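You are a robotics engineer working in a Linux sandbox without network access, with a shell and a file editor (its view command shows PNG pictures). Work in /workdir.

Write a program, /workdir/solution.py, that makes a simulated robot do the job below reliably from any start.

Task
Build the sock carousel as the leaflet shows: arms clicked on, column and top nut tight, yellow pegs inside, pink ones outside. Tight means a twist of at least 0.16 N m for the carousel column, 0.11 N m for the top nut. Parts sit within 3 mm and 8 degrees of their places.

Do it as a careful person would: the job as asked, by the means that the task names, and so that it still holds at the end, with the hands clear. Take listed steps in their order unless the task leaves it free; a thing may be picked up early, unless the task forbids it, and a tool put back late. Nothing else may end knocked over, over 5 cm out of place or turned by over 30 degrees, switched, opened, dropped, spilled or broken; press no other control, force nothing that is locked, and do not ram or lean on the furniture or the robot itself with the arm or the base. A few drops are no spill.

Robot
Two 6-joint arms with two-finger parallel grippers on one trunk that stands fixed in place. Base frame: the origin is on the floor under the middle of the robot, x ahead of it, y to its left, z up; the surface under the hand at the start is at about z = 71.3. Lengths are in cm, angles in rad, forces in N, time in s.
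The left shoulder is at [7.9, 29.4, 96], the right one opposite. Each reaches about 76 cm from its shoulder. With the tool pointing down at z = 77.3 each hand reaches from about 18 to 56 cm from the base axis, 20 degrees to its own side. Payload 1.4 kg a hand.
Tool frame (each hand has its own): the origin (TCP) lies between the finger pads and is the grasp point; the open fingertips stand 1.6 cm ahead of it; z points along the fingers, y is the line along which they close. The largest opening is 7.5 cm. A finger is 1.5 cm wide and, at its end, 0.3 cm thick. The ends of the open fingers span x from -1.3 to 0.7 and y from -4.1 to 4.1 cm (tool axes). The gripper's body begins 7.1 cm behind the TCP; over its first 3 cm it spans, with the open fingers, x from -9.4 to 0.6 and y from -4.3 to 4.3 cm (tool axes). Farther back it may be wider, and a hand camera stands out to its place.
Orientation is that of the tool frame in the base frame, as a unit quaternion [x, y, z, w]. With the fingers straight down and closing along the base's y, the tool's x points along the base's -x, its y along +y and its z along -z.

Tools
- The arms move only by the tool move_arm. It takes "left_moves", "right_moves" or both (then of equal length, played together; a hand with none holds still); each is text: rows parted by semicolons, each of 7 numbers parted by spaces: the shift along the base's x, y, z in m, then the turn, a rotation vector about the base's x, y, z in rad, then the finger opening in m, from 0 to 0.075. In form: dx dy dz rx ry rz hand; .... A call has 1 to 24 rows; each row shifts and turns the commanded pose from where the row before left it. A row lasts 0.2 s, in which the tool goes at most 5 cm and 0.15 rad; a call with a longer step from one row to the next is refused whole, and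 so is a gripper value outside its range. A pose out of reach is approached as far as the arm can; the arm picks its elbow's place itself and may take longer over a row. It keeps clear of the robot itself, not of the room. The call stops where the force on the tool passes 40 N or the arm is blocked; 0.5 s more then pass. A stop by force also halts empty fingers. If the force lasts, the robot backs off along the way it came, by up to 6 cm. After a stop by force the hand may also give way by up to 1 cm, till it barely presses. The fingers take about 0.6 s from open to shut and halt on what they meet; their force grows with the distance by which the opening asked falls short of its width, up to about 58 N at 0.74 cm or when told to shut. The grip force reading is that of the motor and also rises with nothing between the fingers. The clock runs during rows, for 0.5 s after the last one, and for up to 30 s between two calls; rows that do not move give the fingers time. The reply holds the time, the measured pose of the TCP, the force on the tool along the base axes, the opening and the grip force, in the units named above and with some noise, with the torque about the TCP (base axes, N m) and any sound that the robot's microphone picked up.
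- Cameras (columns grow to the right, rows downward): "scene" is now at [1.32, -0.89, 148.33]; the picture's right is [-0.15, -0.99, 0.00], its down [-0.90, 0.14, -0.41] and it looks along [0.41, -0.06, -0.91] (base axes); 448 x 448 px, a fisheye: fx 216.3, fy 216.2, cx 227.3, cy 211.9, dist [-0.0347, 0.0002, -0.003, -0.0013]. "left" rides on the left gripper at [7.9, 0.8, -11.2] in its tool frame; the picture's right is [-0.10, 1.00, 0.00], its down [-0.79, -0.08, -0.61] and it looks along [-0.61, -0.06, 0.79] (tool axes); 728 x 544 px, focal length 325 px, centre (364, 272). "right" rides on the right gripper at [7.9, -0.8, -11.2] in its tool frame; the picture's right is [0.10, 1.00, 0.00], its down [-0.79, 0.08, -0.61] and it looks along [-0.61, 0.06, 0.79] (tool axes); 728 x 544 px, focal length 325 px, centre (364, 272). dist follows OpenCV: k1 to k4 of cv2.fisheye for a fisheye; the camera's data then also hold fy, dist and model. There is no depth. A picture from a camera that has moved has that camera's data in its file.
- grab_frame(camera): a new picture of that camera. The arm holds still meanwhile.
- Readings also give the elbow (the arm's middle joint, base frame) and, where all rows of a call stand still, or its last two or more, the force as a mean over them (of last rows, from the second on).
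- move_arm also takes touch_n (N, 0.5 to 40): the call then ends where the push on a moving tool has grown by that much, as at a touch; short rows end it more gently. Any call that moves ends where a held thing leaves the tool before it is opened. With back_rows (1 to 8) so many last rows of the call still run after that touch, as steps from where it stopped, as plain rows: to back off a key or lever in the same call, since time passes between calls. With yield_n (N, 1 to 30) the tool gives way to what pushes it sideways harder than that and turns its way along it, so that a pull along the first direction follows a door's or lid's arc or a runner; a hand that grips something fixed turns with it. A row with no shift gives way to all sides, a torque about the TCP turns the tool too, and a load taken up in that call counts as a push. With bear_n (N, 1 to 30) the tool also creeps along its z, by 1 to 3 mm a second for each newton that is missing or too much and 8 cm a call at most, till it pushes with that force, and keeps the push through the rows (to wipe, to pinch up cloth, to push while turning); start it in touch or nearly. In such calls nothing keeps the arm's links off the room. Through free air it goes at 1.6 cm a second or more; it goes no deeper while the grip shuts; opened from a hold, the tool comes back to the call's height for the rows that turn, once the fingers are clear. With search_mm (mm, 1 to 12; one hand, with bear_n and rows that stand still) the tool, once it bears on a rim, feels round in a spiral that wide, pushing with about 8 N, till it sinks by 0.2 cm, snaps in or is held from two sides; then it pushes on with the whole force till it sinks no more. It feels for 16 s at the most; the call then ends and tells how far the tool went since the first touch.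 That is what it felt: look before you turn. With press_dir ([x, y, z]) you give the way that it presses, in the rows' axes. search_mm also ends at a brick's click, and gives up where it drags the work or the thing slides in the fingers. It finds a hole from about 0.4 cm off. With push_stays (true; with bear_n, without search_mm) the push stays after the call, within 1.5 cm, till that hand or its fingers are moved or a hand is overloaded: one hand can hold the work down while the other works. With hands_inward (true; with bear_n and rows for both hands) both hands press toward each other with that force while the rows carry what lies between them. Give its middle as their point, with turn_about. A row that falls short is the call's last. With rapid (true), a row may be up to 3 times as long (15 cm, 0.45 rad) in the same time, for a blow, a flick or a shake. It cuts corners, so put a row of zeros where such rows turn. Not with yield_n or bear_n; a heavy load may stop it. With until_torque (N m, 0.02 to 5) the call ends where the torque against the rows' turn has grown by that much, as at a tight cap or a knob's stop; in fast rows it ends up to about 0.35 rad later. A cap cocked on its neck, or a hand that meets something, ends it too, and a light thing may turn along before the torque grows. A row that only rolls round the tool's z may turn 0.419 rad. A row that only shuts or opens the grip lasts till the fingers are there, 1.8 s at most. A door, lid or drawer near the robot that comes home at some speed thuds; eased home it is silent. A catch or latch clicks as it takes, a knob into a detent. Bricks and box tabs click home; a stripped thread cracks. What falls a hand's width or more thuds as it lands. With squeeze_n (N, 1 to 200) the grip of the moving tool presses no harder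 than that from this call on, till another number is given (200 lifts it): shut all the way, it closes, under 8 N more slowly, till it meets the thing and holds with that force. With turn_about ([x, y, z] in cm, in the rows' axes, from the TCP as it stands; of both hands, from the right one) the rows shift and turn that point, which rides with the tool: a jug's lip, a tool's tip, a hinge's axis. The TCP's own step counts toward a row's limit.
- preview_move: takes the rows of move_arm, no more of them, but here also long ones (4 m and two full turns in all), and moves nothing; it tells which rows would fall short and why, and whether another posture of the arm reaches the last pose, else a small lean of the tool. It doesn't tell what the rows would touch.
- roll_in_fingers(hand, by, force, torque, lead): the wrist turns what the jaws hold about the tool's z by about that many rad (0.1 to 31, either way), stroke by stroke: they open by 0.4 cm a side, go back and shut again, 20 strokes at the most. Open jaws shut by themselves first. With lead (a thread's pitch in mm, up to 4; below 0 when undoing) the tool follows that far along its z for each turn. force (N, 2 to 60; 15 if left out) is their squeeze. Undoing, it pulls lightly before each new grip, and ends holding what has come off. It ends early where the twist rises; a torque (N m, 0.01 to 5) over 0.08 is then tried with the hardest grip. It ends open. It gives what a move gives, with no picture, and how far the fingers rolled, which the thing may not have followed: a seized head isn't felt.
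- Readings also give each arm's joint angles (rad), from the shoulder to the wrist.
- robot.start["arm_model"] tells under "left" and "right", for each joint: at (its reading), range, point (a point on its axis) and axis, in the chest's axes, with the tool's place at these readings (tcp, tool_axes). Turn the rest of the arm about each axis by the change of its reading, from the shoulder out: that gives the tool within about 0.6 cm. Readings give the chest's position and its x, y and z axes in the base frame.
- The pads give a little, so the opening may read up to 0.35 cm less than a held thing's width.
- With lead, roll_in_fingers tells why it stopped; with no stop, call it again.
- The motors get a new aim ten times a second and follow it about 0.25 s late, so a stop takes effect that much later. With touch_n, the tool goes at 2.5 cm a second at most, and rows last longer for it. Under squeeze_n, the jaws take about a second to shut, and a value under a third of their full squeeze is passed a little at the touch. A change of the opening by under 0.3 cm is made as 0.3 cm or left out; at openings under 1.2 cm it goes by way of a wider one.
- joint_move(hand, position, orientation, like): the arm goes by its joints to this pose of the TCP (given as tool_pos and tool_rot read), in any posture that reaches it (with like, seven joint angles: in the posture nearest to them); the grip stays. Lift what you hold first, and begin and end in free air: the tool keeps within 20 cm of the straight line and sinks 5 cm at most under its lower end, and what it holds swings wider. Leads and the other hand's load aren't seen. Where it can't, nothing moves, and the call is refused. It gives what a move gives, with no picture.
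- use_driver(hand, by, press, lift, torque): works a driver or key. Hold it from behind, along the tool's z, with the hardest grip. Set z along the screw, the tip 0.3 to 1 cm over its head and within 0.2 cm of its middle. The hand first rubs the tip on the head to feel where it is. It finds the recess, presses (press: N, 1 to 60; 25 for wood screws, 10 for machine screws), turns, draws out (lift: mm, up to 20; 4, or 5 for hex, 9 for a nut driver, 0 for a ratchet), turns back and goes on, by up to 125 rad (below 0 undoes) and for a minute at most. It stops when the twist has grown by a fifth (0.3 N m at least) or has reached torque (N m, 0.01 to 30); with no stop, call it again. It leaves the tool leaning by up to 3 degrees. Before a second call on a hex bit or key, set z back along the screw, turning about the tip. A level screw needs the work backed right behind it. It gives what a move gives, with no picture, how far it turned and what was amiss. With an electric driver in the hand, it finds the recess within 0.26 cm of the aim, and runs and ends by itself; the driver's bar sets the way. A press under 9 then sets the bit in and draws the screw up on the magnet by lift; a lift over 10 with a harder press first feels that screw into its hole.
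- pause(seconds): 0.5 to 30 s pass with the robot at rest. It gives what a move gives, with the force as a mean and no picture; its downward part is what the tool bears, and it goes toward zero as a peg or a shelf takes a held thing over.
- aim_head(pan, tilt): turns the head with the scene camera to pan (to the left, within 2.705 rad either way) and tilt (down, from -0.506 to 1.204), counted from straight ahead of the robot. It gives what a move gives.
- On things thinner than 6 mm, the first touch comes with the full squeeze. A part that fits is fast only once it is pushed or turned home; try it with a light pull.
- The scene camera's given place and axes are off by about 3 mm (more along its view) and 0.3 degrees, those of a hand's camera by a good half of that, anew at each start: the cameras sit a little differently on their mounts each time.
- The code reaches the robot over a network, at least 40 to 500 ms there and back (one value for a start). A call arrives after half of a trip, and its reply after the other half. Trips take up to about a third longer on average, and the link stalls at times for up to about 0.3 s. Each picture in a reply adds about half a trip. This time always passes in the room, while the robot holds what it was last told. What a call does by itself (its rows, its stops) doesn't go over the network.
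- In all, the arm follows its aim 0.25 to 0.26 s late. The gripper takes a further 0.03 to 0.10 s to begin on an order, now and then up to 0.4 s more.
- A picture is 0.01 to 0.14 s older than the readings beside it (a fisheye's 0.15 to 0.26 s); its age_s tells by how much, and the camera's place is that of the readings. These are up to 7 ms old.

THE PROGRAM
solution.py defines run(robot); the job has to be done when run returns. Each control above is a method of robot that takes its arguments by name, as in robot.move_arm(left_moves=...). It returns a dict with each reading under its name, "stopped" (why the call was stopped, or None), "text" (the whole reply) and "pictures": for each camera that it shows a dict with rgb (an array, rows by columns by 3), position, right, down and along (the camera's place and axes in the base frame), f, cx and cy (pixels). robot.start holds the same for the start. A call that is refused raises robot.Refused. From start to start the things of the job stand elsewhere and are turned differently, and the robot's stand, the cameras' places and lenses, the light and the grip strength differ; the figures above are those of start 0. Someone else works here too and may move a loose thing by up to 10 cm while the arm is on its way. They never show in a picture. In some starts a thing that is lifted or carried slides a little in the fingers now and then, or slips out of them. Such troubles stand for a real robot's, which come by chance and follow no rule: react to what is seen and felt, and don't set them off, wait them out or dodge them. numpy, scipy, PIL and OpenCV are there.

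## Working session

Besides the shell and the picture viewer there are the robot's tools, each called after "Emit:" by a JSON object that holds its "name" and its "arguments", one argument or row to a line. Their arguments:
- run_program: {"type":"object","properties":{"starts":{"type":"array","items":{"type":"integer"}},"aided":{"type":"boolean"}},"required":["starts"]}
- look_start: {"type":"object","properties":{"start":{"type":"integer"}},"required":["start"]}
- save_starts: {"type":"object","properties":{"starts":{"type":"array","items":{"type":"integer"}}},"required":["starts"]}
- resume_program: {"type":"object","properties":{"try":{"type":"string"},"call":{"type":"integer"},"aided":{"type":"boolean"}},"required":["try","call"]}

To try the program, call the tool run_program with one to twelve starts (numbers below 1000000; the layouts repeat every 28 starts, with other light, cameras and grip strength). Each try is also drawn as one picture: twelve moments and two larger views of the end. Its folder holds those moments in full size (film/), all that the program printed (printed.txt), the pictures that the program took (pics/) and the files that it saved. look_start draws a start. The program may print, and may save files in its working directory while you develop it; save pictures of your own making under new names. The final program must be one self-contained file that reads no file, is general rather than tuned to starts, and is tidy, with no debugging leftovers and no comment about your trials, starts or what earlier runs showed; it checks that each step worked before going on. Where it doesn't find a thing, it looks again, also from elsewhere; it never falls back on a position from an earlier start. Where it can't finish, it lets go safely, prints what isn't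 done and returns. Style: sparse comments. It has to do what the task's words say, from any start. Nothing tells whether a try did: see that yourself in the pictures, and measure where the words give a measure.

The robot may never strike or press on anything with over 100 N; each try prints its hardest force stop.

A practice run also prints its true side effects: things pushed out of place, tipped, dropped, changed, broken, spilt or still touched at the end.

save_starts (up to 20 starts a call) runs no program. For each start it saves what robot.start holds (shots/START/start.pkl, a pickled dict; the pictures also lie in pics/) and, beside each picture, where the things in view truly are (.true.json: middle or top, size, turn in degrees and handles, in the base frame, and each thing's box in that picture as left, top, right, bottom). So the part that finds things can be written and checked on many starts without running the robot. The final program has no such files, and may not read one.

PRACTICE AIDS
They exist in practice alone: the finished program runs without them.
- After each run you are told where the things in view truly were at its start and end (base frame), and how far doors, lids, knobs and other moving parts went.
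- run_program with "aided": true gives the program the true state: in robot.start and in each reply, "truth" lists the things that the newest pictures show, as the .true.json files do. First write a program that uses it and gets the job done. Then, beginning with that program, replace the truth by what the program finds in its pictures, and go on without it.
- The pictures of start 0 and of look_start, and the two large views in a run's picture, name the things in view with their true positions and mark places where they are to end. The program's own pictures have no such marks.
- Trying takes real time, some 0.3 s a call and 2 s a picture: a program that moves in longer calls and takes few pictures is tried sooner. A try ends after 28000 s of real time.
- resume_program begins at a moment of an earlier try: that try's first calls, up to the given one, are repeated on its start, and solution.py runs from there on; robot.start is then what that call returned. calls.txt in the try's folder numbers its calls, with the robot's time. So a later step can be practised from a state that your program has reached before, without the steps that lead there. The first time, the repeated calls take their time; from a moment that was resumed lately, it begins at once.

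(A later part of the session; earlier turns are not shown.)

```bash
cd /workdir && sed -n 1,480p dev/src/h_build.py
```

```text
# ---------------------------------------------------------------- the carousel

HUB_SEAT, NUT_SEAT = FOOT_TOP + COLLAR_TOP, FOOT_TOP + SPINDLE_TOP
ARM_SLOTS = about(Z, yaws(4, 2 * PI)) @ pose([PIN_RADIUS - PIN_HOLE, 0, HUB_TOP])
ARM_ROOT = box_points((PIN_HOLE - 0.6, -0.7, 0), (PIN_HOLE + 0.75, 0.7, 0), 0.25)
SAG, ELBOW_ROOM = 0.065, TRUNK[0] + 11.6


@dataclass
class Fitting:
    """slots: where the parts of a kind belong, on the foot or on the hub. lip: the part's point that leads in.
    entry: its way from the first touch to the seat. weights: how much each miss counts. rest: where it is let go."""
    slots: np.ndarray
    lip: tuple
    entry: float
    weights: np.ndarray
    rest: float = 0.0

    @property
    def hover(self):
        return self.entry - self.rest + 1.8


def tolerating(*slack, on_pin=False):
    """A pin that is pushed sideways turns with the hub, so such a miss also counts as a turn."""
    weights = np.diag(1 / np.array(slack))
    weights[5, 1] = -on_pin * weights[5, 5] / PIN_RADIUS
    return weights


ROUND = tolerating(0.08, 0.08, 0.3, 0.04, 0.04, 1)
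SQUARE = tolerating(0.07, 0.3, 0.15, 0.05, 0.05, 0.025, on_pin=True)
FITTINGS = {COLUMN: Fitting(pose([FOOT_TOP * Z]), (0, 0, 0), STUD_TOP - FOOT_TOP, ROUND, 0.4),
            HUB: Fitting(pose([HUB_SEAT * Z]), (0, 0, 0), COLUMN_TOP - COLLAR_TOP, ROUND),
            ARM: Fitting(ARM_SLOTS, (PIN_HOLE, 0, 0), PIN_TOP - HUB_TOP,
                         tolerating(0.055, 0.07, 0.3, 0.04, 0.04, 0.045, on_pin=True)),
            NUT: Fitting(pose([NUT_SEAT * Z]), (0, 0, 0), COLUMN_TOP - SPINDLE_TOP, ROUND, 0.6),
            **{kind: Fitting(ARM_SLOTS @ pose([PEG_HOLES[colour], 0, ARM_TOP - PEG_NECK]), (0, 0, 0), PEG_NECK,
                             tolerating(0.15, 0.04, 0.3, 0.05, 0.06, 0.06)) for colour, kind in PEGS.items()}}
ON_HUB = (ARM, *PEGS.values())


def best_fit(fits):
    return max(fits, key=lambda result: result.met)


def find_arm(picture, guess, hole):
    """Fits an arm of the carousel that may lie a good way from guess."""
    def best(frames, count):
        return sorted(frames, key=lambda frame: -agreement(picture, ARM.shape, frame, 3))[:count]
    trials = best([guess @ pose([hole, 0.16 * across, 0], 0.04 * turn * Z) @ pose(-hole * X)
                   for across, turn in product(range(-5, 6), range(-3, 4))], 3)
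    trials = [best(trial @ pose(np.outer(np.linspace(-1, 1, 13), X)), 1)[0] for trial in trials]
    prior = stiffness([0.15] * 3 + [0.025] * 3)
    return best_fit(fit([picture], ARM.shape, trial, prior, reaches=(4, 3, 2, 2)) for trial in trials + [guess])


class Carousel:
    """What has been built. filled lists kinds with their slots' numbers. The hub spins and rocks on its spindle, and
    each arm keeps the skew with which it has clicked on. The newest part stands proud until it is screwed down."""

    def __init__(self, place):
        self.frame, self.filled, self.unchecked, self.missed = pose([*place[:2], TABLE]), [], [], set()
        self.spun, self.skews, self.lost = np.eye(4), np.zeros(4), False
        self.update()

    def update(self, proud=0.0):
        self.stem, self.rotor = Shape().add(FOOT.shape, UPRIGHT), Shape().add(DISC, UPRIGHT).add(PINS, UPRIGHT)
        self.proud = proud
        for kind, index in self.filled:
            if kind in (COLUMN, ARM, NUT):
                seat = shifted(self.seat(kind, index), proud * (kind is self.filled[-1][0]) * Z)
                (self.rotor if kind is ARM else self.stem).add(kind.shape, seat)

    def add(self, kind, index):
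        self.filled.append((kind, index))
        self.unchecked.append((kind, index))
        self.update(FITTINGS[kind].rest)

    def remove(self, kind, index):
        self.filled.remove((kind, index))
        self.missed.add(kind)
        self.skews[index] *= kind is not ARM
        self.update()

    def count(self, kind):
        return (kind is FOOT) + sum(other is kind for other, _ in self.filled)

    def free(self, kind):
        return [index for index in range(kind.count) if (kind, index) not in self.filled]

    @property
    def hub(self):
        return self.frame @ pose(HUB_SEAT * Z) @ self.spun

    def seat(self, kind, index):
        pin = ARM_SLOTS[index] @ pose(PIN_HOLE * X)
        return pin @ about(Z, self.skews[index] * (kind in ON_HUB)) @ inverse(pin) @ FITTINGS[kind].slots[index]

    def slot(self, kind, index):
        return (self.hub if kind in ON_HUB else self.frame) @ self.seat(kind, index)

    def pegs(self):
        return [(kind.shape, self.slot(kind, index)) for kind, index in self.filled if kind in PEGS.values()]

    def pieces(self):
        return [(FOOT.shape, self.frame)] + [(kind.shape, self.slot(kind, index)) for kind, index in self.filled]

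    def turned(self, angle):
        return self.frame @ about(Z, angle) @ inverse(self.frame)

    def bodies(self, spin=0.0):
        spinning = [(self.rotor, self.hub)] * self.count(HUB) + self.pegs()
        return [(self.stem, self.frame)] + [(shape, self.turned(spin) @ frame) for shape, frame in spinning]

    def rockings(self):
        """The hub as it was, level, and sagging to its heavy side."""
        level = about(Z, heading(self.spun[:3, 0]))
        heavy = sum((ARM_SLOTS[index, :3, 0] for kind, index in self.filled if kind is ARM), np.zeros(3))
        sagging = level @ pose(1.6 * SAG * Z, SAG * np.cross(Z, unit(heavy)))
        return [self.spun, level] + [sagging] * bool(length(heavy) > 0.5) if self.count(ARM) else [level]

    def fit_stem(self, picture, shape, frame):
        prior = stiffness([0.4, 0.4, 0.12, 0.006, 0.006, 0.01])
        others = [(other, frame @ inverse(self.frame) @ place) for other, place in self.bodies()[1:]]
        return fit([picture.covered(others, 0.15)], shape, frame, prior, reaches=(8, 6, 4, 3, 2, 2))

    def fit_rotor(self, picture, foot, turn, slack):
        seat, scene = foot @ pose(HUB_SEAT * Z), picture.covered([(self.stem, foot)], -0.02)
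        turns = np.arange(-int(turn / 0.025), int(turn / 0.025) + 1) * 0.025
        trials = [(agreement(scene, self.rotor, seat @ about(Z, angle) @ rocking, 3) - 0.05 * min(abs(angle), 0.5),
                   seat @ about(Z, angle) @ rocking)
                  for rocking in self.rockings()[:3 if turn else 1] for angle in turns]
        scene = scene.covered([(shape, seat @ self.spun @ inverse(self.hub) @ frame) for shape, frame in self.pegs()]
                              * (turn < 0.3), 0.1)
        prior = stiffness([slack, slack, 0.1, *[0.03 if self.count(ARM) else 0.003] * 2, 0.04 if turn else 0.012])

        def fit_from(frame):
            centre = shifted(frame, (seat - frame)[:3, 3])
            return fit([scene], self.rotor, frame, prior, centre, (8, 6) * (slack > 0.1) + (4, 3, 2, 2))
        best = best_fit(fit_from(frame) for _, frame in sorted(trials, key=lambda trial: -trial[0])[:4])
        # a quarter turn off, most edges still match, so the colour round each pin tells which ones bear arms
        roots = carry(best.frame @ ARM_SLOTS, ARM_ROOT).reshape(-1, 3)
        white, teal = (picture.masks[colour][picture.index(roots)] & scene.shows(roots) for colour in ('white', 'teal'))
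        borne, arms = (1.0 * white - teal).reshape(4, -1).mean(1), [(ARM, index) in self.filled for index in range(4)]
        quarters = best.frame @ about(Z, yaws(4, 2 * PI))
        scores = [np.roll(arms, k) @ borne + 0.8 * (k == 0) - 0.05 * abs(gap(quarters[k], self.hub)[5])
                  for k in range(4)]
        return fit_from(quarters[np.argmax(scores)]) if np.argmax(scores) else best

    def locate(self, picture, turn=0.0):
        """Finds the foot, and the hub, which may have spun by turn; gives the foot's pose as this picture has it."""
        stem, least = self.fit_stem(picture, self.stem, self.frame), 0.5
        if stem.met < least and stem.count > 40:
            shapes, least = [self.stem] + [FOOT.shape] * (not self.count(HUB)), 0.35
            guesses = [snap(picture, FOOT, self.frame, 3),
                       *hunt(picture.covered(self.bodies()[1:], 0.5), self.stem, self.frame, 1.5)]
            stem = best_fit([stem] + [self.fit_stem(picture, *pair) for pair in product(shapes, guesses)])
        found = stem.met >= least and stem.count > 15
        foot = stem.frame if found else self.frame
        LAST[:] = stem, None
        if self.count(HUB):
            feet = [foot] if found else [foot, *shifted(foot, ring(0.8, 0, 6))]
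            rotor = best_fit(self.fit_rotor(picture, each, turn, 0.1 if found else 0.5) for each in feet)
            whole = self.count(ARM) == ARM.count
            if found and self.count(ARM) and rotor.met < (0.5 if whole else 0.65):
                other = self.fit_rotor(picture, foot, PI / 4 if whole else PI, 0.1)
                rotor = other if other.met > max(rotor.met + 0.15, 0.55) else rotor
            LAST[1] = rotor
            if not found and rotor.met > 0.6:
                foot, found = shifted(foot, (rotor.frame - self.hub)[:3, 3]), True
            if found:
                self.spun = inverse(foot @ pose(HUB_SEAT * Z)) @ rotor.frame
        if not found and stem.count > 40:
            self.lost = True
            raise Trouble('the carousel is not where it was')
        self.frame = pose([*foot[:2, 3], TABLE])
        return foot

    def seen_slot(self, picture, foot, kind, index):
        """A slot's pose in a picture that has the foot there. A peg's is taken from its own arm."""
        drift = foot @ inverse(self.frame)
        if kind not in PEGS.values():
            return drift @ self.slot(kind, index)
        scene = picture.covered([(self.stem, foot)] + [(shape, drift @ frame) for shape, frame in self.pegs()], 0.1)
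        arm = find_arm(scene, drift @ self.slot(ARM, index), PEG_HOLES[kind.colour])
        trace('   arm', arm.met, arm.count, gap(arm.frame, drift @ self.slot(ARM, index)))
        LAST[2:] = [arm]
        if arm.met < 0.4:
            raise Trouble('the arm for the %s is not to be made out' % kind.name)
        return arm.frame @ inverse(self.seat(ARM, index)) @ self.seat(kind, index)

    def sight(self, picture, kind, index, turn=0.0):
        return self.seen_slot(picture, self.locate(picture, turn), kind, index)

    def inspect(self, picture, foot, kind, index):
        """How far above its seat a fitted part stands: inf if it is missing, nan if this picture cannot tell."""
        try:
            seat, lip = self.seen_slot(picture, foot, kind, index), FITTINGS[kind].lip
        except Trouble:
            return np.nan
        others = [(entry[0].shape, foot @ inverse(self.frame) @ self.slot(*entry))
                  for entry in self.filled if entry != (kind, index)]
        scene = picture.covered([(FOOT.shape, foot)] + others, -0.02).tinted(kind.colour)
        trials = shifted(seat, np.outer(np.arange(0, FITTINGS[kind].entry, 0.15), Z))
        start = max(trials, key=lambda frame: agreement(scene, kind.shape, frame, 3))
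        result = fit([scene], kind.shape, start, stiffness([0.06, 0.06, 0.2, 0.02, 0.02, 0.02]), reaches=(4, 3, 2, 2))
        points = carry(result.frame, 0.8 * cloud(kind.shape, 0.4) + 0.2 * kind.shape.middle)
        shown = scene.shows(points)
        colour = picture.masks[kind.colour][picture.index(points[shown])].sum() / (shown.sum() + 1)
        height = point(result.frame - seat, lip)[2]
        trace('inspect', kind.name, index, height, 'met', result.met, result.count, 'colour', colour, shown.mean())
        if shown.mean() < 0.2 or result.count < 20:
            return np.nan
        return height if result.met > 0.4 and colour > 0.3 else np.inf if colour < 0.3 else np.nan


LAST = []


# ---------------------------------------------------------------- building

def regard_load(hand, picture):
    """Finds how the part sits in the fingers; it can slide and swivel between the pads."""
    load, pads = hand.load, hand.here @ pose(0.7 * Z)
    shape, scene, last = load.kind.shape, picture.tinted(load.kind.colour), hand.here @ load.seat

    def fit_from(start, centre):
        arm = lever(pads[:3, 3] - centre[:3, 3])
        prior = arm.T @ stiffness([0.2, 0.06, 0.15, 0.02, 0.06, 0.02], pads[:3, :3]) @ arm
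        return fit([scene], shape, start, prior, centre, (7, 5, 4, 3, 2, 2))

    def merit(option):
        depths = [picture.depth(point(frame, shape.middle)) for frame in (option.frame, last)]
        return agreement(scene, shape, option.frame, 3) - 0.1 * np.ptp(depths)
    result = fit_from(last, hand.here @ load.taken)
    good, gain = (0.88, 0.05) if load.kind is ARM else (0.7, 0.1)
    if result.met < good:
        slips = [pads @ pose([0.3 * x, 0, 0.3 * z], 0.1 * turn * Y) @ inverse(pads) @ last
                 for x, z, turn in product(range(-3, 4), repeat=3)]
        slips.sort(key=lambda frame: -agreement(scene, shape, frame, 4))
        other = max((fit_from(slip, slip) for slip in slips[:5]), key=merit)
        trace('   slip', result.met, other.met, merit(result), merit(other), gap(inverse(hand.here) @ other.frame, load.seat))
        if merit(other) > merit(result) + gain:
            result, load.taken = other, inverse(hand.here) @ other.frame
    load.seat = inverse(hand.here) @ result.frame
    trace('   held', result.met, result.count, load.seat[:3, 3])
    return result.met


def skew_of(arm, slot):
    """How far an arm on its pin is turned from straight out, by where the hub's middle lies and by the hub's turn.
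    The latter counts only as far as it agrees, since the fingers may hide the pins."""
    skew = point(inverse(arm) @ slot, (PIN_HOLE - PIN_RADIUS) * X)[1] / PIN_RADIUS
    return skew + np.clip(gap(arm, slot)[5] - skew, -0.04, 0.04) / 2


class Hunch:
    """Guesses at how far a slot truly lies from where it is seen. A picture tells least along its line of sight."""
    GRID = np.array(list(product(np.linspace(-3, 3, 25), *[np.linspace(-3, 3, 7)] * 2)))

    def __init__(self, sight, weights):
        self.errors = self.GRID @ [0.2 * sight, 0.045 * X, 0.045 * Y] - 0.05 * sight
        self.odds, self.weights, self.heights = (1 + self.GRID ** 2 / 6).prod(1) ** -3.5, weights, []

    def chance(self, misses):
        return np.exp(-length(misses @ self.weights) ** 2 / 2)

    def best(self):
        fitness = 0.05 + np.exp(-(np.mean(self.heights or [0], 0) / 0.08) ** 2 / 2)
        shares = self.chance(self.errors[:, None] - self.errors) * self.odds * fitness
        return np.average(self.errors, 0, shares[shares.sum(1).argmax()])

    def landed(self, aimed, seen):
        """The load has come down on the rim; it was aimed, and is seen, this far from the rim's middle."""
        misses = seen - self.errors
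        self.heights.append(misses[:, 2] + 0.1 * self.chance(misses / 2))
        self.odds *= (1 - 0.7 * self.chance(misses)) * (1 - 0.5 * self.chance(aimed - self.errors))


SWEEP = 1.8


@dataclass
class Thread:
    """knob: the height at which the part is turned. twist: the reading when it is tight, joint friction included."""
    knob: float
    strokes: int
    twist: float


THREADS = {COLUMN: Thread(7.5, 7, 0.42), NUT: Thread(2.2, 12, 0.36)}


# poses from which an arm falls to where it lies: over its end, with its other face up, and off its edge
LEANING = np.array([about(Z, turn) @ pose(-side * ARM_END * X, -side * slope * Y)
                    @ pose([side * ARM_END, 0, ARM_TOP], PI * X)
                    for turn, side, slope in product((0, PI), (-1, 1), (1.1, 1.22))])
TIPPED = pose(1.3 * Z) @ about(X, yaws(4, 2 * PI) + PI / 4) @ pose(-ARM_TOP / 2 * Z)


def fallen(frame):
    flat = max(frame @ inverse(np.vstack([LEANING[:4], TIPPED])), key=lambda option: option[2, 2])
    return lying_at(ARM, UPRIGHT, heading(flat[:3, 0]), flat[:3, 3])


def cheapest(moves):
    return min((move.cost for move in moves), default=np.inf)


class Builder(Workplace):
    def confirm(self, picture, part, guess, planned, slack):
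        """The motion that takes the part from planned to where this picture has it, near guess. A flat view does not
        tell how a standing peg is turned."""
        kind, corners = part.kind, carry(part.frame, part.kind.shape.corners)
        others = [(other.kind.shape, guess @ inverse(kind.like(part.frame, guess)) @ other.frame)
                  for other in self.map.parts if other is not part]
        others += [(CHEST, UPRIGHT), (LEAFLET, self.room.leaflet)] + self.carousel.pieces()
        others = [(shape, frame) for shape, frame in others
                  if shape.hides(carry(inverse(frame), corners), point(inverse(frame), picture.eye)).any()]
        scene = picture.covered(others, 0.05)
        sighting = judge(scene, kind, guess, 0, 0.2)
        if sighting.fit.met < 0.65:
            nearby = judge(scene, kind, snap(scene, kind, guess, 1.5), 0, 0.2)
            sighting = max(sighting, nearby, key=lambda one: one.fit.met)
        seen, inside = coverage(scene, kind, sighting.fit.frame)[:2]
        frame = shifted(sighting.frame, point(sighting.fit.frame - sighting.frame, kind.shape.middle))
        if kind in PEGS.values() and part.upright and unit(picture.eye - part.middle)[2] < 0.4:
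            frame = nudge(frame, gap(kind.like(guess, frame), frame) * [0, 0, 0, 1, 1, 1])
        trace('confirm', kind.name, sighting.fit.met, sighting.fit.count, inside, seen, gap(frame, planned), gap(frame, sighting.frame)[:3])
        if part not in self.map.parts or sighting.fit.met < 0.45 or sighting.fit.met + max(inside, 0.25) < 1.05:
            if part in self.map.parts and others and seen < 0.35 and part.looks > 2:
                return kind.like(guess, planned) @ inverse(planned)
            part.merit *= 0.8 if inside > 0.2 else 0.5
        elif self.map.agrees(replace(part, frame=frame), planned, slack):
            return kind.like(frame, planned) @ inverse(planned)
        else:
            self.map.put(kind, shifted(sighting.frame, (part.rest - sighting.frame)[2, 3] * Z), 0.6, part)
        raise Trouble('the %s is not where it was' % kind.name)

    def approach(self, move, way, opening):
        """Comes to within way of a grip and looks at the part again; gives the motion that mends the plan."""
        hand, part, planned = move.hand, move.part, move.part.frame
        self.travel(hand, hand.joints_for(shifted(move.source @ move.grip.frames[0], way)), opening)
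        picture = self.scan(hand)
        picture.camera, guess = hand.here @ hand.lens(), part.frame
        for seen, relative, _ in picture.view.notes:
            if seen is part:
                guess = shifted(guess, point(picture.camera @ relative - guess, part.kind.shape.middle))
        return self.confirm(picture, part, guess, planned, 1.3)

    def pick(self, move):
        hand, part, grip, width = move.hand, move.part, move.grip.frames[0], move.grip.widths[0]
        planned, tool = part.frame, move.source @ grip
        motion = self.approach(move, -6 * tool[:3, 2], width + 1.9)
        hand.settle(motion @ tool @ pose(-2.4 * Z), 0.3, 3)
        tool = self.confirm(hand.look(), part, motion @ planned, motion @ planned, 0.5) @ motion @ tool
        # this posture is shunned from now on, unless the grip takes
        hand.failures.append(hand.joints_for(move.source @ grip))
        if not hand.slide(tool, 0.8):
            raise Trouble('something is in the way of the %s' % part.kind.name)
        hand.settle(tool, 0.3, 3)
        trace('pick miss', gap(tool, hand.here))
        if length(gap(tool, hand.here)[:3]) > 0.7:
            raise Trouble('the fingers do not get round the %s' % part.kind.name)
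        hand.stay(1, 0, squeeze_n=200)
        self.map.parts.remove(part)
        if part.kind in PEGS.values() and part.upright and move.index is None:
            move = move.settled(hand.width)
        step = gap(inverse(hand.here) @ tool, UPRIGHT) * [1, 0, 1, 0, 1, 0]
        seat = pose(step[:3], step[3:]) @ inverse(move.grip.frames[0])
        hand.load = Load(part.kind, seat, seat, move.grip.widths[0], move)
        hand.check_load()
        hand.failures.pop()
        hand.lift(4)
        hand.check_load()

    def drag(self, move):
        hand, part, handle = move.hand, move.part, move.handle
        tool = self.approach(move, 4 * Z, 0.0) @ move.source @ move.grip.frames[0]
        hand.settle(shifted(tool, 1.3 * Z), 0.25, 3)
        hand.failures.append(hand.joints)
        hand.slide(tool, 0.4, push=0.8 * handle.push)
        start, self.tumbled = hand.here, self.tumbled or part.kind is ARM
        trace('drag from', gap(start, tool), hand.force, near(hand.robot, part.kind.name, part.middle, 8))
        hand.slide(shifted(tool, move.way / handle.share), 0.6, push=handle.push)
        self.map.put(part.kind, shifted(part.frame, handle.share * (hand.here - start)[:3, 3] * (X + Y)), 0.55, part)
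        trace('drag to', gap(hand.here, tool), hand.force, move.way)
        hand.lift(4, 0.8)
        self.scan(hand)
        trace('dragged', near(hand.robot, part.kind.name.split()[-1], part.middle, 12))
        if any(length(other.middle - part.middle) < 0.25 * length(move.way) for other in self.map.of(part.kind)):
            raise Trouble('the %s does not follow the fingertips' % part.kind.name)
        hand.failures.pop()

    def let_go(self, hand, way):
        hand.stay(2, hand.load.width + 1.2)
        hand.load = None
        hand.slide(shifted(hand.here, 1.5 * unit(way)), 0.8)
        hand.slide(shifted(hand.here, way - 1.5 * unit(way)))

    def set_down(self, hand, target):
        """Puts the load on the table, as nearly at target as the way it sits in the fingers allows."""
        load = hand.load

        def best_tool():
            exact, planned = target @ inverse(load.seat), target @ load.move.grip.frames[0]
            tools = nudge(exact, np.outer(np.linspace(0, 1, 8), gap(planned, exact)))
            fits = hand.reaches(tools) & hand.reaches(shifted(tools, 3 * Z))
            chosen = tools[fits.argmax() if fits.any() else -1]
            return shifted(chosen, (carry(exact, load.points)[:, 2].min() - carry(chosen, load.points)[:, 2].min()) * Z)
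        self.travel(hand, hand.joints_for(shifted(best_tool(), 3 * Z)))
        hand.check_load()
        self.tumbled |= regard_load(hand, hand.look()) < 0.6 and load.kind is ARM
        tool = best_tool()
        hand.settle(shifted(tool, 0.7 * Z), 0.15, 3)
        if carry(tool, load.points)[:, 2].min() < TABLE + 1.5:
            hand.land(tool)
        trace('set down', near(hand.robot, load.kind.name.split()[-1], target[:3, 3], 8))
        frame = shifted(target, (hand.here @ load.seat - target)[:3, 3] * (X + Y))
        falls = load.kind is ARM and frame[2, 2] < 0.9 and not ARM.on_edge(frame)
        if load.kind is ARM and self.upturned is not None:
            self.upturned = None if falls else frame[:3, 3]
        self.tumbled |= falls
        self.map.put(load.kind, fallen(frame) if falls else frame, 0.7)
        self.let_go(hand, -6 * hand.here[:3, 2] if falls or hand.here[2, 2] > -0.54 else 5 * Z)
        self.scan(hand)

    def aim_load(self, hand, index, turn, free=True):
        """Looks at the carousel, and at the load while that hangs free; gives the pose of the load's slot."""
        hand.check_load()
        picture, kind = hand.look(), hand.load.kind
        if free and regard_load(hand, picture) < 0.45:
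            raise Trouble('the %s is not held as it should be' % kind.name)
        held = hand.here @ hand.load.seat
        picture.cover(kind.shape, held, 0.1)
        slot = kind.like(self.carousel.sight(picture, kind, index, turn), held)
        debug(hand, picture, held, slot)
        return slot

    def line_up(self, hand, index, offset):
        """Brings the load's lip to just above the rim of its slot, offset from where that is seen; gives this rim."""
        kind, fitting = hand.load.kind, FITTINGS[hand.load.kind]
        for look in range(5):
            rim = shifted(self.aim_load(hand, index, 0.2 * (look == 0)), fitting.entry * Z + offset) @ pose(fitting.lip)
            tip = hand.load.seat @ pose(fitting.lip)
            over = (hand.here @ tip - rim)[:3, 3]
            if over[2] < -0.1 and length(over[:2]) < 0.35:
                return rim
            if not hand.reaches(shifted(rim, np.outer([1, fitting.rest - fitting.entry], Z)) @ inverse(tip)).all():
                raise Trouble('the %s is held too much askew' % kind.name)
            aim = tip, rim, 0.45, fitting.weights
            miss = length(hand.miss(*aim)[0])
            trace('   miss', hand.miss(*aim)[0])
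            if look and miss < 0.7 + 0.25 * look:
                break
            if miss > 4:
                hand.settle(shifted(rim, (1.1 if over[2] > 1.4 else 0.55) * Z) @ inverse(tip), 0.3, 2)
            if miss <= 4 or over[2] <= 1.4:
                hand.trim(*aim)
        if length(hand.miss(*aim)[0]) > 4:
            raise Trouble('the %s does not come in line' % kind.name)
        return rim

    def insert(self, hand, index):
        """Dips the load past the rim of its slot and takes it home; learns from each landing on the rim."""
        load, fitting = hand.load, FITTINGS[hand.load.kind]
        sight = unit(hand.here[:3] @ (load.seat @ pose(fitting.lip) - hand.lens())[:, 3])
        hunch = Hunch(sight, self.carousel.slot(load.kind, index)[:3, :2] @ fitting.weights[:2, :2])
        is_peg = load.kind in PEGS.values()
        for dips in range(10):
            error = hunch.best()
            rim, tip = self.line_up(hand, index, error), load.seat @ pose(fitting.lip)
            hand.dip(tip, (hand.here @ tip - rim)[2, 3] + (1.1 if is_peg else 0.85))
            trace('dip', (rim - hand.here @ tip)[2, 3], hand.force, near(hand.robot, load.kind.name.split()[-1], rim[:3, 3], 5))
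            slot, tip = self.aim_load(hand, index, 0.1, load.kind is COLUMN), load.seat @ pose(fitting.lip)
            seen = (hand.here @ tip - slot @ pose(fitting.lip))[:3, 3] - fitting.entry * Z
            trace('sunk', -seen[2], error, seen)
```

```bash
cd /workdir && sed -n 481,760p dev/src/h_build.py
```

```text
            sunk = min((error - seen)[2], (rim - hand.here @ tip)[2, 3])
            entered = sunk > (0.12 if is_peg else 0.3)
            if entered and self.take_home(hand, index, shifted(slot, error), sunk > 0.3 or dips > 2):
                return
            hunch.landed(error, seen)
            hand.dip(tip, min((hand.here @ tip - rim)[2, 3], 0) - 0.7)
        raise Trouble('the %s does not go in' % load.kind.name)

    def take_home(self, hand, index, slot, sure):
        """Brings a load that seems to have entered down to its seat; tells whether it went."""
        kind, fitting = hand.load.kind, FITTINGS[hand.load.kind]
        tool = shifted(slot, fitting.rest * Z) @ inverse(hand.load.seat)
        if kind in PEGS.values():
            return self.press(hand, tool, sure) < PEG_NECK - 1.5
        if kind is not ARM:
            return hand.land(tool) < max(fitting.entry - fitting.rest - 0.55, 0.3)
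        left = (self.square(hand, index, slot) - hand.here @ hand.load.seat) @ [*fitting.lip, 1]
        if not self.click(hand, shifted(hand.here, left[2] * Z)):
            if self.tumbled or self.doubt > 2:
                # an arm looks the same from both faces, but it clicks only the right way up
                self.upturned = hand.here[:3, 3]
                hand.failures.pop()
            raise Trouble('the arm does not click')
        self.carousel.skews[index] = skew_of(hand.here @ hand.load.seat, self.aim_load(hand, index, 0.1, False))
        trace('skew', self.carousel.skews * 57.3)
        return True

    def square(self, hand, index, slot):
        """Turns an arm on its pin until it points straight out, since it stays as it clicks on."""
        tip = hand.load.seat @ pose(FITTINGS[ARM].lip)
        for count in range(7):
            turn = np.r_[0, 0, 0, gap(slot, hand.here @ tip)[3:5], -skew_of(hand.here @ hand.load.seat, slot)]
            trace('square', turn * 57.3, hand.force)
            if abs(turn[5]) < 0.025 + 0.004 * count:
                break
            hand.trim(tip, nudge(hand.here @ tip, turn), 0, SQUARE, tries=2)
            slot = self.aim_load(hand, index, 0.1, False)
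        return slot

    @staticmethod
    def click(hand, tool):
        """Presses harder and harder until the snap is heard."""
        joints = np.tile(hand.joints_for(tool), (2, 1))
        for push in (6, 12, 17, 22, 27, 32):
            if 'snap' in hand.heard or not hand.follow(joints, push):
                break
            trace('push', push, hand.force, hand.heard)
        hand.relax()
        return 'snap' in hand.heard

    def press(self, hand, tool, sure=True):
        """Pushes a peg down through its tight hole, little harder than it needs and slanting toward the foot."""
        way, push = 0.02 * (self.carousel.frame - tool)[:3, 3] * (X + Y) - Z, 6
        for _ in range(16):
            before = (hand.here - tool)[2, 3]
            hand.slide(shifted(tool, max(before - 1, -1) * Z), 0.5, push=push, way=way)
            after = (hand.here - tool)[2, 3]
            trace('press', push, after, hand.force, near(hand.robot, 'peg', tool[:3, 3], 2), tr(hand.robot, 'column'))
            if before - after < 0.25:
                if after < 0.05 * (push - 6) or push > (16 if sure or after < PEG_NECK - 1.5 else 8):
                    break
                push += 3
        hand.relax()
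        return after

    def mount(self, move):
        hand, kind, index = move.hand, move.part.kind, move.index
        self.travel(hand, hand.joints_for(shifted(move.target, FITTINGS[kind].hover * Z) @ inverse(hand.load.seat)))
        hand.heard = ''
        hand.failures.append(hand.joints_for(move.target @ move.grip.frames[0]))
        self.insert(hand, index)
        hand.failures.pop()
        trace('seated', hand.force, near(hand.robot, kind.name.split()[-1], move.target[:3, 3], 3))
        self.let_go(hand, 4.5 * Z)
        self.carousel.add(kind, index)
        self.check(hand, PI / 4 if kind is HUB else 0.4)

    def check(self, hand=None, turn=0.4):
        """Makes sure that the unchecked parts sit home, looking again from elsewhere where a picture leaves doubt."""
        carousel = self.carousel
        heights = {entry: [] for entry in carousel.unchecked}
        for left in reversed(range(6 + len(heights) // 2)):
            hand = hand or self.face_carousel(carousel.unchecked)
            picture = hand.look()
            foot = carousel.locate(picture, turn)
            debug(hand, picture)
            hand = None
            for kind, index in list(carousel.unchecked):
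                limit = 0.2 + (FITTINGS[kind].rest + 0.3) * (kind in THREADS and kind not in self.tight)
                height, seen = carousel.inspect(picture, foot, kind, index), heights[kind, index]
                seen += [height] * (not np.isnan(height))
                if height < limit:
                    carousel.unchecked.remove((kind, index))
                elif len(seen) > 1 and min(seen[-2:]) == np.inf:
                    carousel.unchecked.remove((kind, index))
                    carousel.remove(kind, index)
                    self.tight.discard(kind)
                    raise Trouble('the %s has not stayed in its place' % kind.name)
                elif len(seen) > (left > 2) and max(seen[-2:]) < np.inf:
                    self.push_home(kind, index, seen[-1])
                    seen.clear()
                    break
            if not carousel.unchecked:
                break
        trace('unseen', len(carousel.unchecked))
        self.unseen, carousel.unchecked = [kind.name for kind, _ in carousel.unchecked], []

    def face_carousel(self, entries):
        """Takes a hand to where its camera sees these parts from the side."""
        spots = np.array([point(self.carousel.slot(kind, index), kind.shape.middle + Z) for kind, index in entries])
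        marks, options = np.vstack([spots, carry(self.carousel.frame, np.outer([FOOT_TOP, HUB_SEAT], Z))]), []
        for hand in self.hands:
            joints, shows = self.viewpoints(hand, marks, np.ones(len(marks)), 400)
            sights = spots.mean(0) - hand.camera(joints, 0.0, hand.errors)[:, :3, 3]
            scores = shows.sum(1) - 0.1 * length(sights) - 2 * np.abs(unit(sights)[:, 2] + 0.65)
            options += [(score, hand, stop) for score, stop in zip(scores, joints)]
        _, hand, joints = max(options, key=lambda option: option[0] + 0.7 * self.random.random())
        self.travel(hand, joints)
        return hand

    def push_home(self, kind, index, height):
        """Deals with a part that stands proud."""
        if kind in THREADS:
            self.tight.discard(kind)
        elif kind in PEGS.values():
            self.reseat(kind, index, height)
        else:
            self.poke(kind, index, height)

    def reseat(self, kind, index, height):
        """Takes a peg by its head, which sets it straight, and presses it home."""
        carousel, grips = self.carousel, PEG_GRIPS[PEG_GRIPS.widths < 1.5].leaning(0, 40)
        for may_spin in (True, True, False):
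            carousel.filled.remove((kind, index))
            move = min(self.endings(kind, [index], grips, may_spin), key=lambda end: end.cost, default=None)
            carousel.filled.append((kind, index))
            if not move:
                raise Trouble('no hand can press the %s home' % kind.name)
            if not move.spin:
                break
            self.turn_hub(move.spin)
        hand, grip, opening = move.hand, move.grip.frames[0], move.grip.widths[0] + 1.7
        self.travel(hand, hand.joints_for(shifted(move.target, (height + 2.5) * Z) @ grip), opening)
        tool = kind.like(self.aim_at(hand, kind, index, 0.2), move.target) @ grip
        hand.settle(shifted(tool, (height + 1.7) * Z), 0.2, 3)
        hand.settle(shifted(tool, height * Z), 0.15, 2)
        hand.stay(1, 0, squeeze_n=200)
        self.press(hand, shifted(hand.here, -(height + 0.25) * Z))
        hand.stay(2, opening)
        hand.lift(4.5)

    def poke(self, kind, index, height):
        """Presses the hub or an arm with the shut fingertips."""
        top = pose((1.0, 0, HUB_TOP) if kind is HUB else (PIN_HOLE + 1.2, 0, ARM_TOP))
        spots = shifted(self.carousel.slot(kind, index) @ top, (height + 1.2) * Z) @ about(Z, yaws(24, 2 * PI))
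        heights, options = self.heights(), []
        for hand in self.hands:
            costs, frames = self.access(hand, spots, TOUCHES, heights, False)
            options += zip(costs + 4 * TOUCHES.costs, [hand] * len(costs), frames @ TOUCHES.frames)
        cost, hand, tool = min(options, key=lambda option: option[0])
        if not np.isfinite(cost):
            raise Trouble('no hand can press the %s home' % kind.name)
        self.travel(hand, hand.joints_for(shifted(tool, 3 * Z)), 0.0)
        tool = shifted(tool, (self.aim_at(hand, kind, index, 0.2) @ top - spots[0])[:3, 3])
        hand.settle(shifted(tool, (height + 0.8) * Z), 0.15, 3)
        hand.heard = ''
        (self.click if kind is ARM else self.press)(hand, tool)
        hand.lift(4)

    def screw(self, kind):
        """Turns the part down stroke by stroke, and tightens it once it stops."""
        carousel, thread, opening = self.carousel, THREADS[kind], GRIPS[kind].widths[0] + 2.7
        hand = min(self.hands, key=lambda other: length(other.shoulder[:3, 3] - carousel.frame[:3, 3]))
        knob = FITTINGS[kind].slots[0] @ pose(thread.knob * Z)
        facing = heading(carousel.frame[:3, 3] - hand.shoulder[:3, 3])

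        def come_over():
            above = tool_pose(point(carousel.frame @ knob, 5 * Z), facing, 0, -SWEEP)
            self.travel(hand, hand.joints_for(above), opening)
            picture = hand.look()
            tool = tool_pose((carousel.locate(picture, PI / 4) @ knob)[:3, 3], facing)
            debug(hand, picture)
            hand.settle(shifted(tool, 2.5 * Z) @ about(Z, -SWEEP), 0.2, 2)
            return tool
        tool = come_over()
        for _ in range(thread.strokes + 10):
            if self.stroke(hand, shifted(tool, (0.15 + 0.1 * self.doubt + carousel.proud) * Z), opening, kind):
                carousel.update(max(0, carousel.proud - FITTINGS[kind].rest / thread.strokes))
                continue
            hand.lift(4)
            tool = come_over()
            if self.tighten(hand, tool, opening, thread.twist):
                self.tight.add(kind)
                carousel.update()
                self.draw_out(hand, opening)
                hand.lift(5)
                carousel.locate(hand.look(), PI / 4)
                return
        raise Trouble('the %s does not get tight' % kind.name)

    def way_out(self):
        """A free way for a carousel that stands so near the trunk that its outer pegs would touch that."""
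        ways = (ELBOW_ROOM - self.carousel.frame[0, 3]) * (X + np.outer([0, -0.25, 0.25, -0.5, 0.5], Y))
        rim = carry(self.carousel.frame, ring(6.6, 0.2, 90))
        swept = rim + np.linspace(0.2, 1, 9)[:, None, None, None] * ways[:, None]
        heights = Heights(self.ground, [(part.kind.shape, part.frame) for part in self.map.parts])
        free = (heights.clearance(swept) >= 0.3).all(0) & self.room.holds(self.carousel.frame[:3, 3] + ways, 6)
        return ways[free.argmax()] if free.any() and ways[0, 0] > 0.5 else None

    def draw_out(self, hand, opening):
        """Lifts the carousel a little by the part just tightened and sets it down at the end of its way out."""
        way = self.way_out()
        trace('way out', way)
        if way is None:
            return
        hand.stay(1, 0, squeeze_n=200)
        start = hand.here
        for weight in (7, 10, 13):
            hand.slide(shifted(start, Z), 0.3, push=weight, way=Z)
            trace('raised', weight, gap(hand.here, start), hand.force, tr(hand.robot, 'column', 'foot'))
            if (hand.here - start)[2, 3] > 0.7:
                hand.slide(shifted(start, way + Z), 0.5, push=weight, way=Z)
                break
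        trace('drawn', gap(hand.here, start), hand.force, tr(hand.robot, 'column', 'foot'))
        way = (hand.here - start)[:3, 3] * (X + Y)
        for share in (1, 0.5, 0):
            hand.slide(shifted(start, way), 0.2, push=share * weight, way=Z)
            trace('lowered', gap(hand.here, start), hand.force, hand.heard, tr(hand.robot, 'column', 'foot'))
        hand.relax()
        self.carousel.frame = shifted(self.carousel.frame, way)
        hand.stay(2, opening)
        trace('left', gap(hand.here, start), hand.force, tr(hand.robot, 'column', 'foot'))

    def stroke(self, hand, tool, opening, kind):
        """Half a turn with a light grip; tells whether the part ran freely. At full stretch the pads swivel on it."""
        def turning(rolls):
            swivels = pose(0.8 * Z) @ about(Y, -0.015 * np.arange(12)) @ pose(-0.8 * Z)
            joints = hand.joints_for(tool @ about(Z, rolls)[:, None] @ swivels)
            return joints[np.arange(len(rolls)), np.minimum(hand.leeway(joints * [1, 1, 1, 1, 1, 0]), 0.1).argmax(1)]
        hand.slide(tool @ about(Z, -SWEEP))
        if (hand.here - tool)[2, 3] < -0.2:
            hand.settle(tool @ about(Z, -SWEEP), 0.2, 1)
        hand.stay(1, 0, squeeze_n=22)
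        if abs(hand.width - GRIPS[kind].widths[0]) > 0.6:
            hand.stay(1, opening)
            self.carousel.unchecked = [(kind, 0)]
            raise Trouble('there is nothing to turn')
        rolls = np.linspace(-SWEEP, SWEEP, 15)[1:]
        free = hand.follow(turning(rolls), 2, rapid=True, until_torque=0.11) and hand.torque[2] < 0.2
        trace('stroke', free, hand.joints[5], hand.torque, hand.force, hand.width, (hand.here - tool)[:3, 3], (hand.reply['stopped'] or '')[:70],
              tr(hand.robot, kind.name.split()[-1])[-1:])
        hand.stay(1, opening)
        if free:
            hand.follow(turning(rolls[::-1] - 0.25), rapid=True)
        return free

    @staticmethod
    def tighten(hand, tool, opening, twist):
        """Winds the wrist up slowly with a firm grip, holding the part down; tells whether it bore the twist."""
        start = tool @ about(Z, -SWEEP)
        hand.slide(start)
        hand.settle(start, 0.2, 2)
        hand.stay(1, 0, squeeze_n=200)
        start, tight = hand.here, False
        for roll in np.arange(0, 0.5, 0.015):
            hand.follow(hand.joints_for(start @ about(Z, [roll, roll])), 8)
            trace('tighten', roll, hand.joints[5], hand.torque, hand.force, tr(hand.robot, 'column', 'nut', 'foot'), hand.heard)
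            tight = hand.torque[2] > twist
            if tight or roll > 0.15 and hand.torque[2] < 0.17:
                break
        hand.follow(np.tile(hand.joints, (2, 1)) - 0.01 * np.eye(6)[5])
        hand.stay(2, opening)
        return tight

    def add(self, kind):
        if not self.search(kind, 1, 12):
            # one that seemed to have come off may be in its place after all
            if kind in self.carousel.missed:
                for index in self.carousel.free(kind):
                    self.carousel.add(kind, index)
```

```bash
cd /workdir && sed -n 761,990p dev/src/h_build.py; cat dev/lint.py; cat dev/build.py; cat dev/go
```

```text
            raise Trouble('the %s is not to be seen' % kind.name)
        move = (not self.carousel.count(ARM) and self.rescue()) or self.choose(kind)
        for again in (True, True, False):
            if move.spin:
                trace('spin', move.spin)
                self.turn_hub(move.spin)
                move = self.choose(kind, again)
        self.carry_out(move)

    def carry_out(self, move):
        trace('move', move.part.kind.name, move.cost, move.hand.name, move.grip.leans, move.grip.costs, move.grip.widths, move.index, move.part.middle)
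        if not move.grip.widths[0]:
            return self.drag(move)
        self.pick(move)
        if move.index is None:
            self.set_down(move.hand, move.hand.load.move.target)
        else:
            self.mount(move)

    def put_back(self, hand):
        """Sets the load down where that is easiest, be it where it came from."""
        load, heights, options = hand.load, self.heights(), []
        stages = list(self.stages(load.kind, load.move.source, heights))
        for frame in [load.move.source] * (not load.move.part.perched) + list(self.random.permutation(stages)[:80]):
            cost, target = self.access(hand, variants(load.kind, frame), load.move.grip, heights, False)
            if np.isfinite(cost[0]) and heights.clearance(carry(frame, cloud(load.kind.shape, 0.8)) + 0.2 * Z) >= 0.3:
                options.append((2 * cost[0] + 0.2 * self.remoteness(frame[:3, 3]) - 2 * frame[2, 2], target[0]))
        if not options:
            raise Trouble('no room to put the %s down' % load.kind.name)
        self.set_down(hand, min(options, key=lambda option: option[0])[1])

    def recover(self):
        """Empties the hands, lifts them clear and takes stock."""
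        for hand in self.hands:
            kind, low = hand.load and hand.load.kind, self.heights().clearance(carry(hand.here, hand.points())) < 2
            if kind and not hand.holds():
                self.tumbled |= kind is ARM
                hand.stay(2, max(hand.width, hand.load.width) + 1.2)
                hand.load = None
            if low:
                hand.lift(4, 0.8)
            if hand.load:
                self.put_back(hand)
            elif kind or low:
                self.scan(hand)
            if kind:
                self.search(kind, self.loose(kind), 5)
        if self.carousel and self.carousel.lost:
            self.park(self.hands)
            self.carousel.frame = snap(self.overview(), FOOT, self.carousel.frame, 13)
            self.carousel.lost = False

    def attempt(self, step, *arguments):
        """Tries a step until it goes through."""
        for count in range(14):
            self.doubt = min(count, 6)
            try:
                if count:
                    self.recover()
                return step(*arguments)
            except (Trouble, ValueError, self.robot.Refused) as trouble:
                print('Trying again:', trouble)
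                trace('TROUBLE', trouble, traceback.format_exc() if isinstance(trouble, ValueError) else '')
        raise Trouble('too many setbacks')

    def look_round(self):
        self.take_in(self.overview(), 0.3)
        for hand in self.hands:
            self.survey(hand, 8)
        for kind in KINDS[:-1]:
            self.search(kind, kind.count, 4)
        if not self.map.sure(FOOT):
            raise Trouble('the foot is not to be seen')
        foot = self.map.sure(FOOT)[0]
        self.map.parts.remove(foot)
        self.carousel = Carousel(foot.middle)

    def next_step(self):
        """Does the next thing that the leaflet asks for; tells whether all is built and checked."""
        if not self.carousel:
            return self.look_round()
        if self.carousel.unchecked:
            return self.check()
        for kind in FITTINGS:
            if self.loose(kind):
                return self.add(kind)
            if kind in THREADS and kind not in self.tight:
                return self.screw(kind)
        self.carousel.unchecked = [entry for entry in self.carousel.filled if entry[0] in (NUT, *PEGS.values())]
        self.check()
        return len(self.tight) == len(THREADS)

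    def build(self):
        for _ in range(70):
            if self.attempt(self.next_step):
                return self.park(self.hands)
            checkpoint(self)
        raise Trouble('it takes too many steps')

    def give_up(self):
        """Puts down what is held, draws the hands back and tells what is left to do."""
        for step in (self.recover, lambda: self.park(self.hands)):
            with suppress(Trouble, ValueError, self.robot.Refused):
                step()
        left = ['%s (%d)' % (kind.name, self.loose(kind)) for kind in FITTINGS if self.loose(kind)]
        left += ['tightening the ' + kind.name for kind in THREADS if kind not in self.tight]
        return ', '.join(left) or 'the last check'

    def endings(self, kind, free, grips, may_spin):
        """For each hand and grip, the best way to hold a part at one of the free slots, be it with the hub spun."""
        carousel, fitting, best = self.carousel, FITTINGS[kind], {}
        spun, rise = carousel.spun, max(4, fitting.hover + 0.4)
        for angle in wrap(yaws(12, 2 * PI)) if may_spin and kind in ON_HUB and carousel.count(ARM) else [0.0]:
            carousel.spun = about(Z, angle + heading(spun[:3, 0]))
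            heights, fee = self.heights(), (SPIN + 0.2 * abs(angle)) * bool(angle)
            goals = np.array([variants(kind, shifted(carousel.slot(kind, index), fitting.rest * Z)) for index in free])
            for hand in self.hands:
                costs, targets = self.access(hand, goals.reshape(-1, 4, 4), grips, heights, False, rise)
                costs += grips.costs + fee + self.doubt * self.random.random(len(costs))
                for k in np.flatnonzero(np.isfinite(costs)):
                    index = free[length(goals[:, 0, :3, 3] - targets[k][:3, 3]).argmin()]
                    if (hand, k) not in best or costs[k] < best[hand, k].cost:
                        best[hand, k] = Move(costs[k], None, hand, grips[[k]], None, targets[k], index, angle)
        carousel.spun = spun
        return list(best.values())

    def topplings(self, part):
        """For each hand and grip, the best way to hold an arm on the table so that it falls over."""
        heights, ends = self.heights(part), []
        flat = lying_at(ARM, UPRIGHT, heading(part.frame[:3, 0]), part.middle)
        poses, grips = (TIPPED, EDGE_GRIPS) if ARM.on_edge(part.frame) else (LEANING, END_GRIPS)
        frames = (np.array([flat, *self.stages(ARM, flat, heights)])[:, None] @ poses).reshape(-1, 4, 4)
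        for hand, height in product(self.hands, (0, 1.2)):
            costs, targets = self.access(hand, shifted(frames, height * Z), grips, heights, False)
            ends += [Move(costs[k] + 6 * height, None, hand, grips[[k]], None, targets[k])
                     for k in np.flatnonzero(np.isfinite(costs))]
        return ends

    def choose(self, kind, may_spin=True):
        """The next move toward fitting a part of this kind: straight, else by a new grip, else by clearing room."""
        parts = self.map.sure(kind)[:self.loose(kind)]
        if kind is ARM and self.upturned is not None:
            parts = [min(parts, key=lambda part: length(part.middle - self.upturned))]
            ends = self.topplings(parts[0])
        elif all(kind.on_edge(part.frame) for part in parts):
            parts, ends = parts[:1], self.topplings(parts[0])
        else:
            ends = self.endings(kind, self.carousel.free(kind), GRIPS[kind], may_spin)
        if not ends:
            raise Trouble('no hand can put the %s in its place' % kind.name)
        parts = {part: self.heights(part) for part in parts}
        options = (move for part in parts for move in self.direct(part, ends, parts[part]))
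        moves = list(islice((move for move in sorted(options, key=lambda option: option.cost)
                             if any(self.direct(move.part, [move], self.heights(move.part, spin=move.spin)))), 1))
        if cheapest(moves) > DETOUR + 2.5 + self.doubt:
            for part, heights in parts.items():
                def onward(frame):
                    moved = replace(part, frame=frame)
                    costs = [cheapest(self.direct(moved, ends, heights)), FAR + self.remoteness(moved.middle)]
                    if kind in PEGS.values() and not moved.upright:
                        costs += [12 + self.pick_costs(hand, moved, RAISING, heights)[0].min() for hand in self.hands]
                    return min(costs)
                moves += self.detours(part, onward)
                if cheapest(moves) > 9:
                    moves += self.shifts(part, onward)
        for part in parts:
            if cheapest(moves) >= FAR:
                moves += self.clearings(part) + (self.uncoverings(part) if may_spin else [])
        if not moves:
            for part in parts:
                part.looks = 0
            raise Trouble('no hand can take hold of the %s' % kind.name)
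        return min(moves, key=lambda move: move.cost)

    def uncoverings(self, part):
        """Turns of the hub that let a hand get at a part under its arms."""
        def effort(spin):
            return self.grip_cost(part, self.heights(part, spin=spin))
        if length(part.middle - self.carousel.frame[:3, 3]) > 24 or effort(0) < FAR:
            return []
        spins = wrap(yaws(24, 2 * PI))
        efforts = np.array([effort(spin) for spin in spins])
        costs = SPIN + 0.5 * np.abs(spins) + efforts + 0.1 * (np.roll(efforts, 1) + np.roll(efforts, -1))
        return [Move(cost, part, None, None, None, None, spin=spin) for cost, spin in zip(costs, spins) if cost < FAR]

    def rescue(self):
        """A move for a part that the finished carousel would shut in, if there is one."""
        for part in self.map.parts:
            if part.kind in (NUT, *ON_HUB) and length(part.middle - self.carousel.frame[:3, 3]) < 24:
                outlook = self.outlook(part)
                moves = self.detours(part, outlook) if outlook(part.frame) > 4 else []
                if cheapest(moves) < FAR:
                    return min(moves, key=lambda move: move.cost)
        return None

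    def turn_hub(self, angle):
        """Leads an arm round between the open fingers, by as much of angle as a hand can."""
        carousel, heights, options = self.carousel, self.heights(), []
        surroundings = Heights(self.ground)
        turns = carousel.turned(np.linspace(0, angle, 13))
        for hand, (kind, index) in product(self.hands, carousel.filled):
            if kind is ARM:
                frame = carousel.slot(ARM, index)
                costs = self.access(hand, frame[None], STRADDLES, heights, False)[0] + STRADDLES.costs
                for cost, grip in zip(costs, STRADDLES.frames):
                    joints = hand.joints_for(shifted(turns[:, None] @ frame @ grip, np.outer([0, 4], Z)))
                    steps = np.cumprod(surroundings.arm_clearance(hand, joints, hand_points(3.5)).min(1) >= 1).sum()
                    options.append((cost - 0.5 * steps, steps, hand, index, grip))
        cost, steps, hand, index, grip = min(options, key=lambda option: option[0])
        if not np.isfinite(cost) or steps < 3:
            raise Trouble('no hand can turn the hub')
        self.travel(hand, hand.joints_for(shifted(carousel.slot(ARM, index) @ grip, 4 * Z)), 3.5)
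        tool = self.aim_at(hand, ARM, index, 0.2) @ grip
        hand.settle(shifted(tool, 2.5 * Z), 0.3, 2)
        hand.slide(tool)
        angle *= (steps - 1) / 12
        joints = hand.joints_for(carousel.turned(np.linspace(0, angle, int(abs(angle) / 0.1) + 2)) @ tool)
        hand.follow(joints[np.cumprod(hand.leeway(joints) > -0.02) > 0])
        carousel.spun = about(Z, angle) @ carousel.spun
        hand.lift(4)
        self.aim_at(hand, ARM, index, 0.4)

    def aim_at(self, hand, kind, index, turn):
        picture = hand.look()
        slot = self.carousel.sight(picture, kind, index, turn)
        debug(hand, picture)
        return slot
import ast,sys,builtins,re,symtable
src=open(sys.argv[1]).read(); tree=ast.parse(src)
loads={}
for n in ast.walk(tree):
    if isinstance(n,ast.Name) and isinstance(n.ctx,ast.Load): loads[n.id]=loads.get(n.id,0)+1
    if isinstance(n,ast.Attribute) and isinstance(n.ctx,ast.Load): loads['.'+n.attr]=1
top=set()
for n in tree.body:
    if isinstance(n,(ast.FunctionDef,ast.ClassDef)): top.add(n.name)
    elif isinstance(n,(ast.Import,ast.ImportFrom)): top|={(a.asname or a.name) for a in n.names}
    else: top|={m.id for m in ast.walk(n) if isinstance(m,ast.Name) and isinstance(m.ctx,ast.Store)}
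print('unused top',sorted(t for t in top if t not in loads))
for c in tree.body:
    if isinstance(c,ast.ClassDef):
        for f in c.body:
            if isinstance(f,ast.FunctionDef) and '.'+f.name not in loads and not f.name.startswith('__'): print('unused method',c.name,f.name)
        for m in ast.walk(c):
            if isinstance(m,ast.Attribute) and isinstance(m.ctx,ast.Store) and '.'+m.attr not in loads: print('unused attr',c.name,m.attr)
for f in ast.walk(tree):
    if isinstance(f,ast.FunctionDef):
        st={m.id for m in ast.walk(f) if isinstance(m,ast.Name) and isinstance(m.ctx,ast.Store)}|{a.arg for a in f.args.args}
        ld={m.id for m in ast.walk(f) if isinstance(m,ast.Name) and isinstance(m.ctx,ast.Load)}
        u=st-ld-{'_','self'}
        if u: print('unused local',f.name,u)
def walk(t):
    for s in t.get_symbols():
        if s.is_global() and s.is_referenced() and s.get_name() not in top and not hasattr(builtins,s.get_name()): print('undefined',t.get_name(),s.get_name())
    for c in t.get_children(): walk(c)
walk(symtable.symtable(src,'x','exec'))
L=[len(l) for l in src.split('\n')]; print('lines',len(L),'max',max(L),'over 120:',sum(l>120 for l in L),'over 130:',sum(l>130 for l in L))
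import glob,sys,types
def source(extra=()):
    return ''.join(open(f).read() for f in sorted(glob.glob('/workdir/dev/src/[a-z]_*.py'))+list(extra))
def module():
    open('/workdir/dev/lib.py','w').write(source())
if __name__=='__main__':
    module(); open('/workdir/solution.py','w').write(source(sys.argv[1:]).rstrip()+'\n')
#!/bin/bash
# dev/go [RUN CALL [code]] : build solution.py that resumes from a saved state (or runs from the start)
cd /workdir
if [ -n "$1" ]; then d=$(ls -d runs/$(printf %03d ${1%%.*})_start$( [[ $1 == *.* ]] && echo ${1##*.} || echo '*')); echo $d; boot="robot,W=boot(robot,'/workdir/$d/state_$2.pkl')"; else boot="robot=Logged(robot); W=WORK[0]=Builder(robot)"; fi
cat > /tmp/main.py <<EOT
def run(robot):
    $boot
    try:
        ${3:-W.build()}
    except Exception: traceback.print_exc(file=sys.stdout)
    robot.save()
EOT
python3 dev/build.py dev/devrun.py dev/xlib.py /tmp/x.py /tmp/main.py && python3 -c "import solution" && python3 -m pyflakes solution.py 2>/dev/null | head
```

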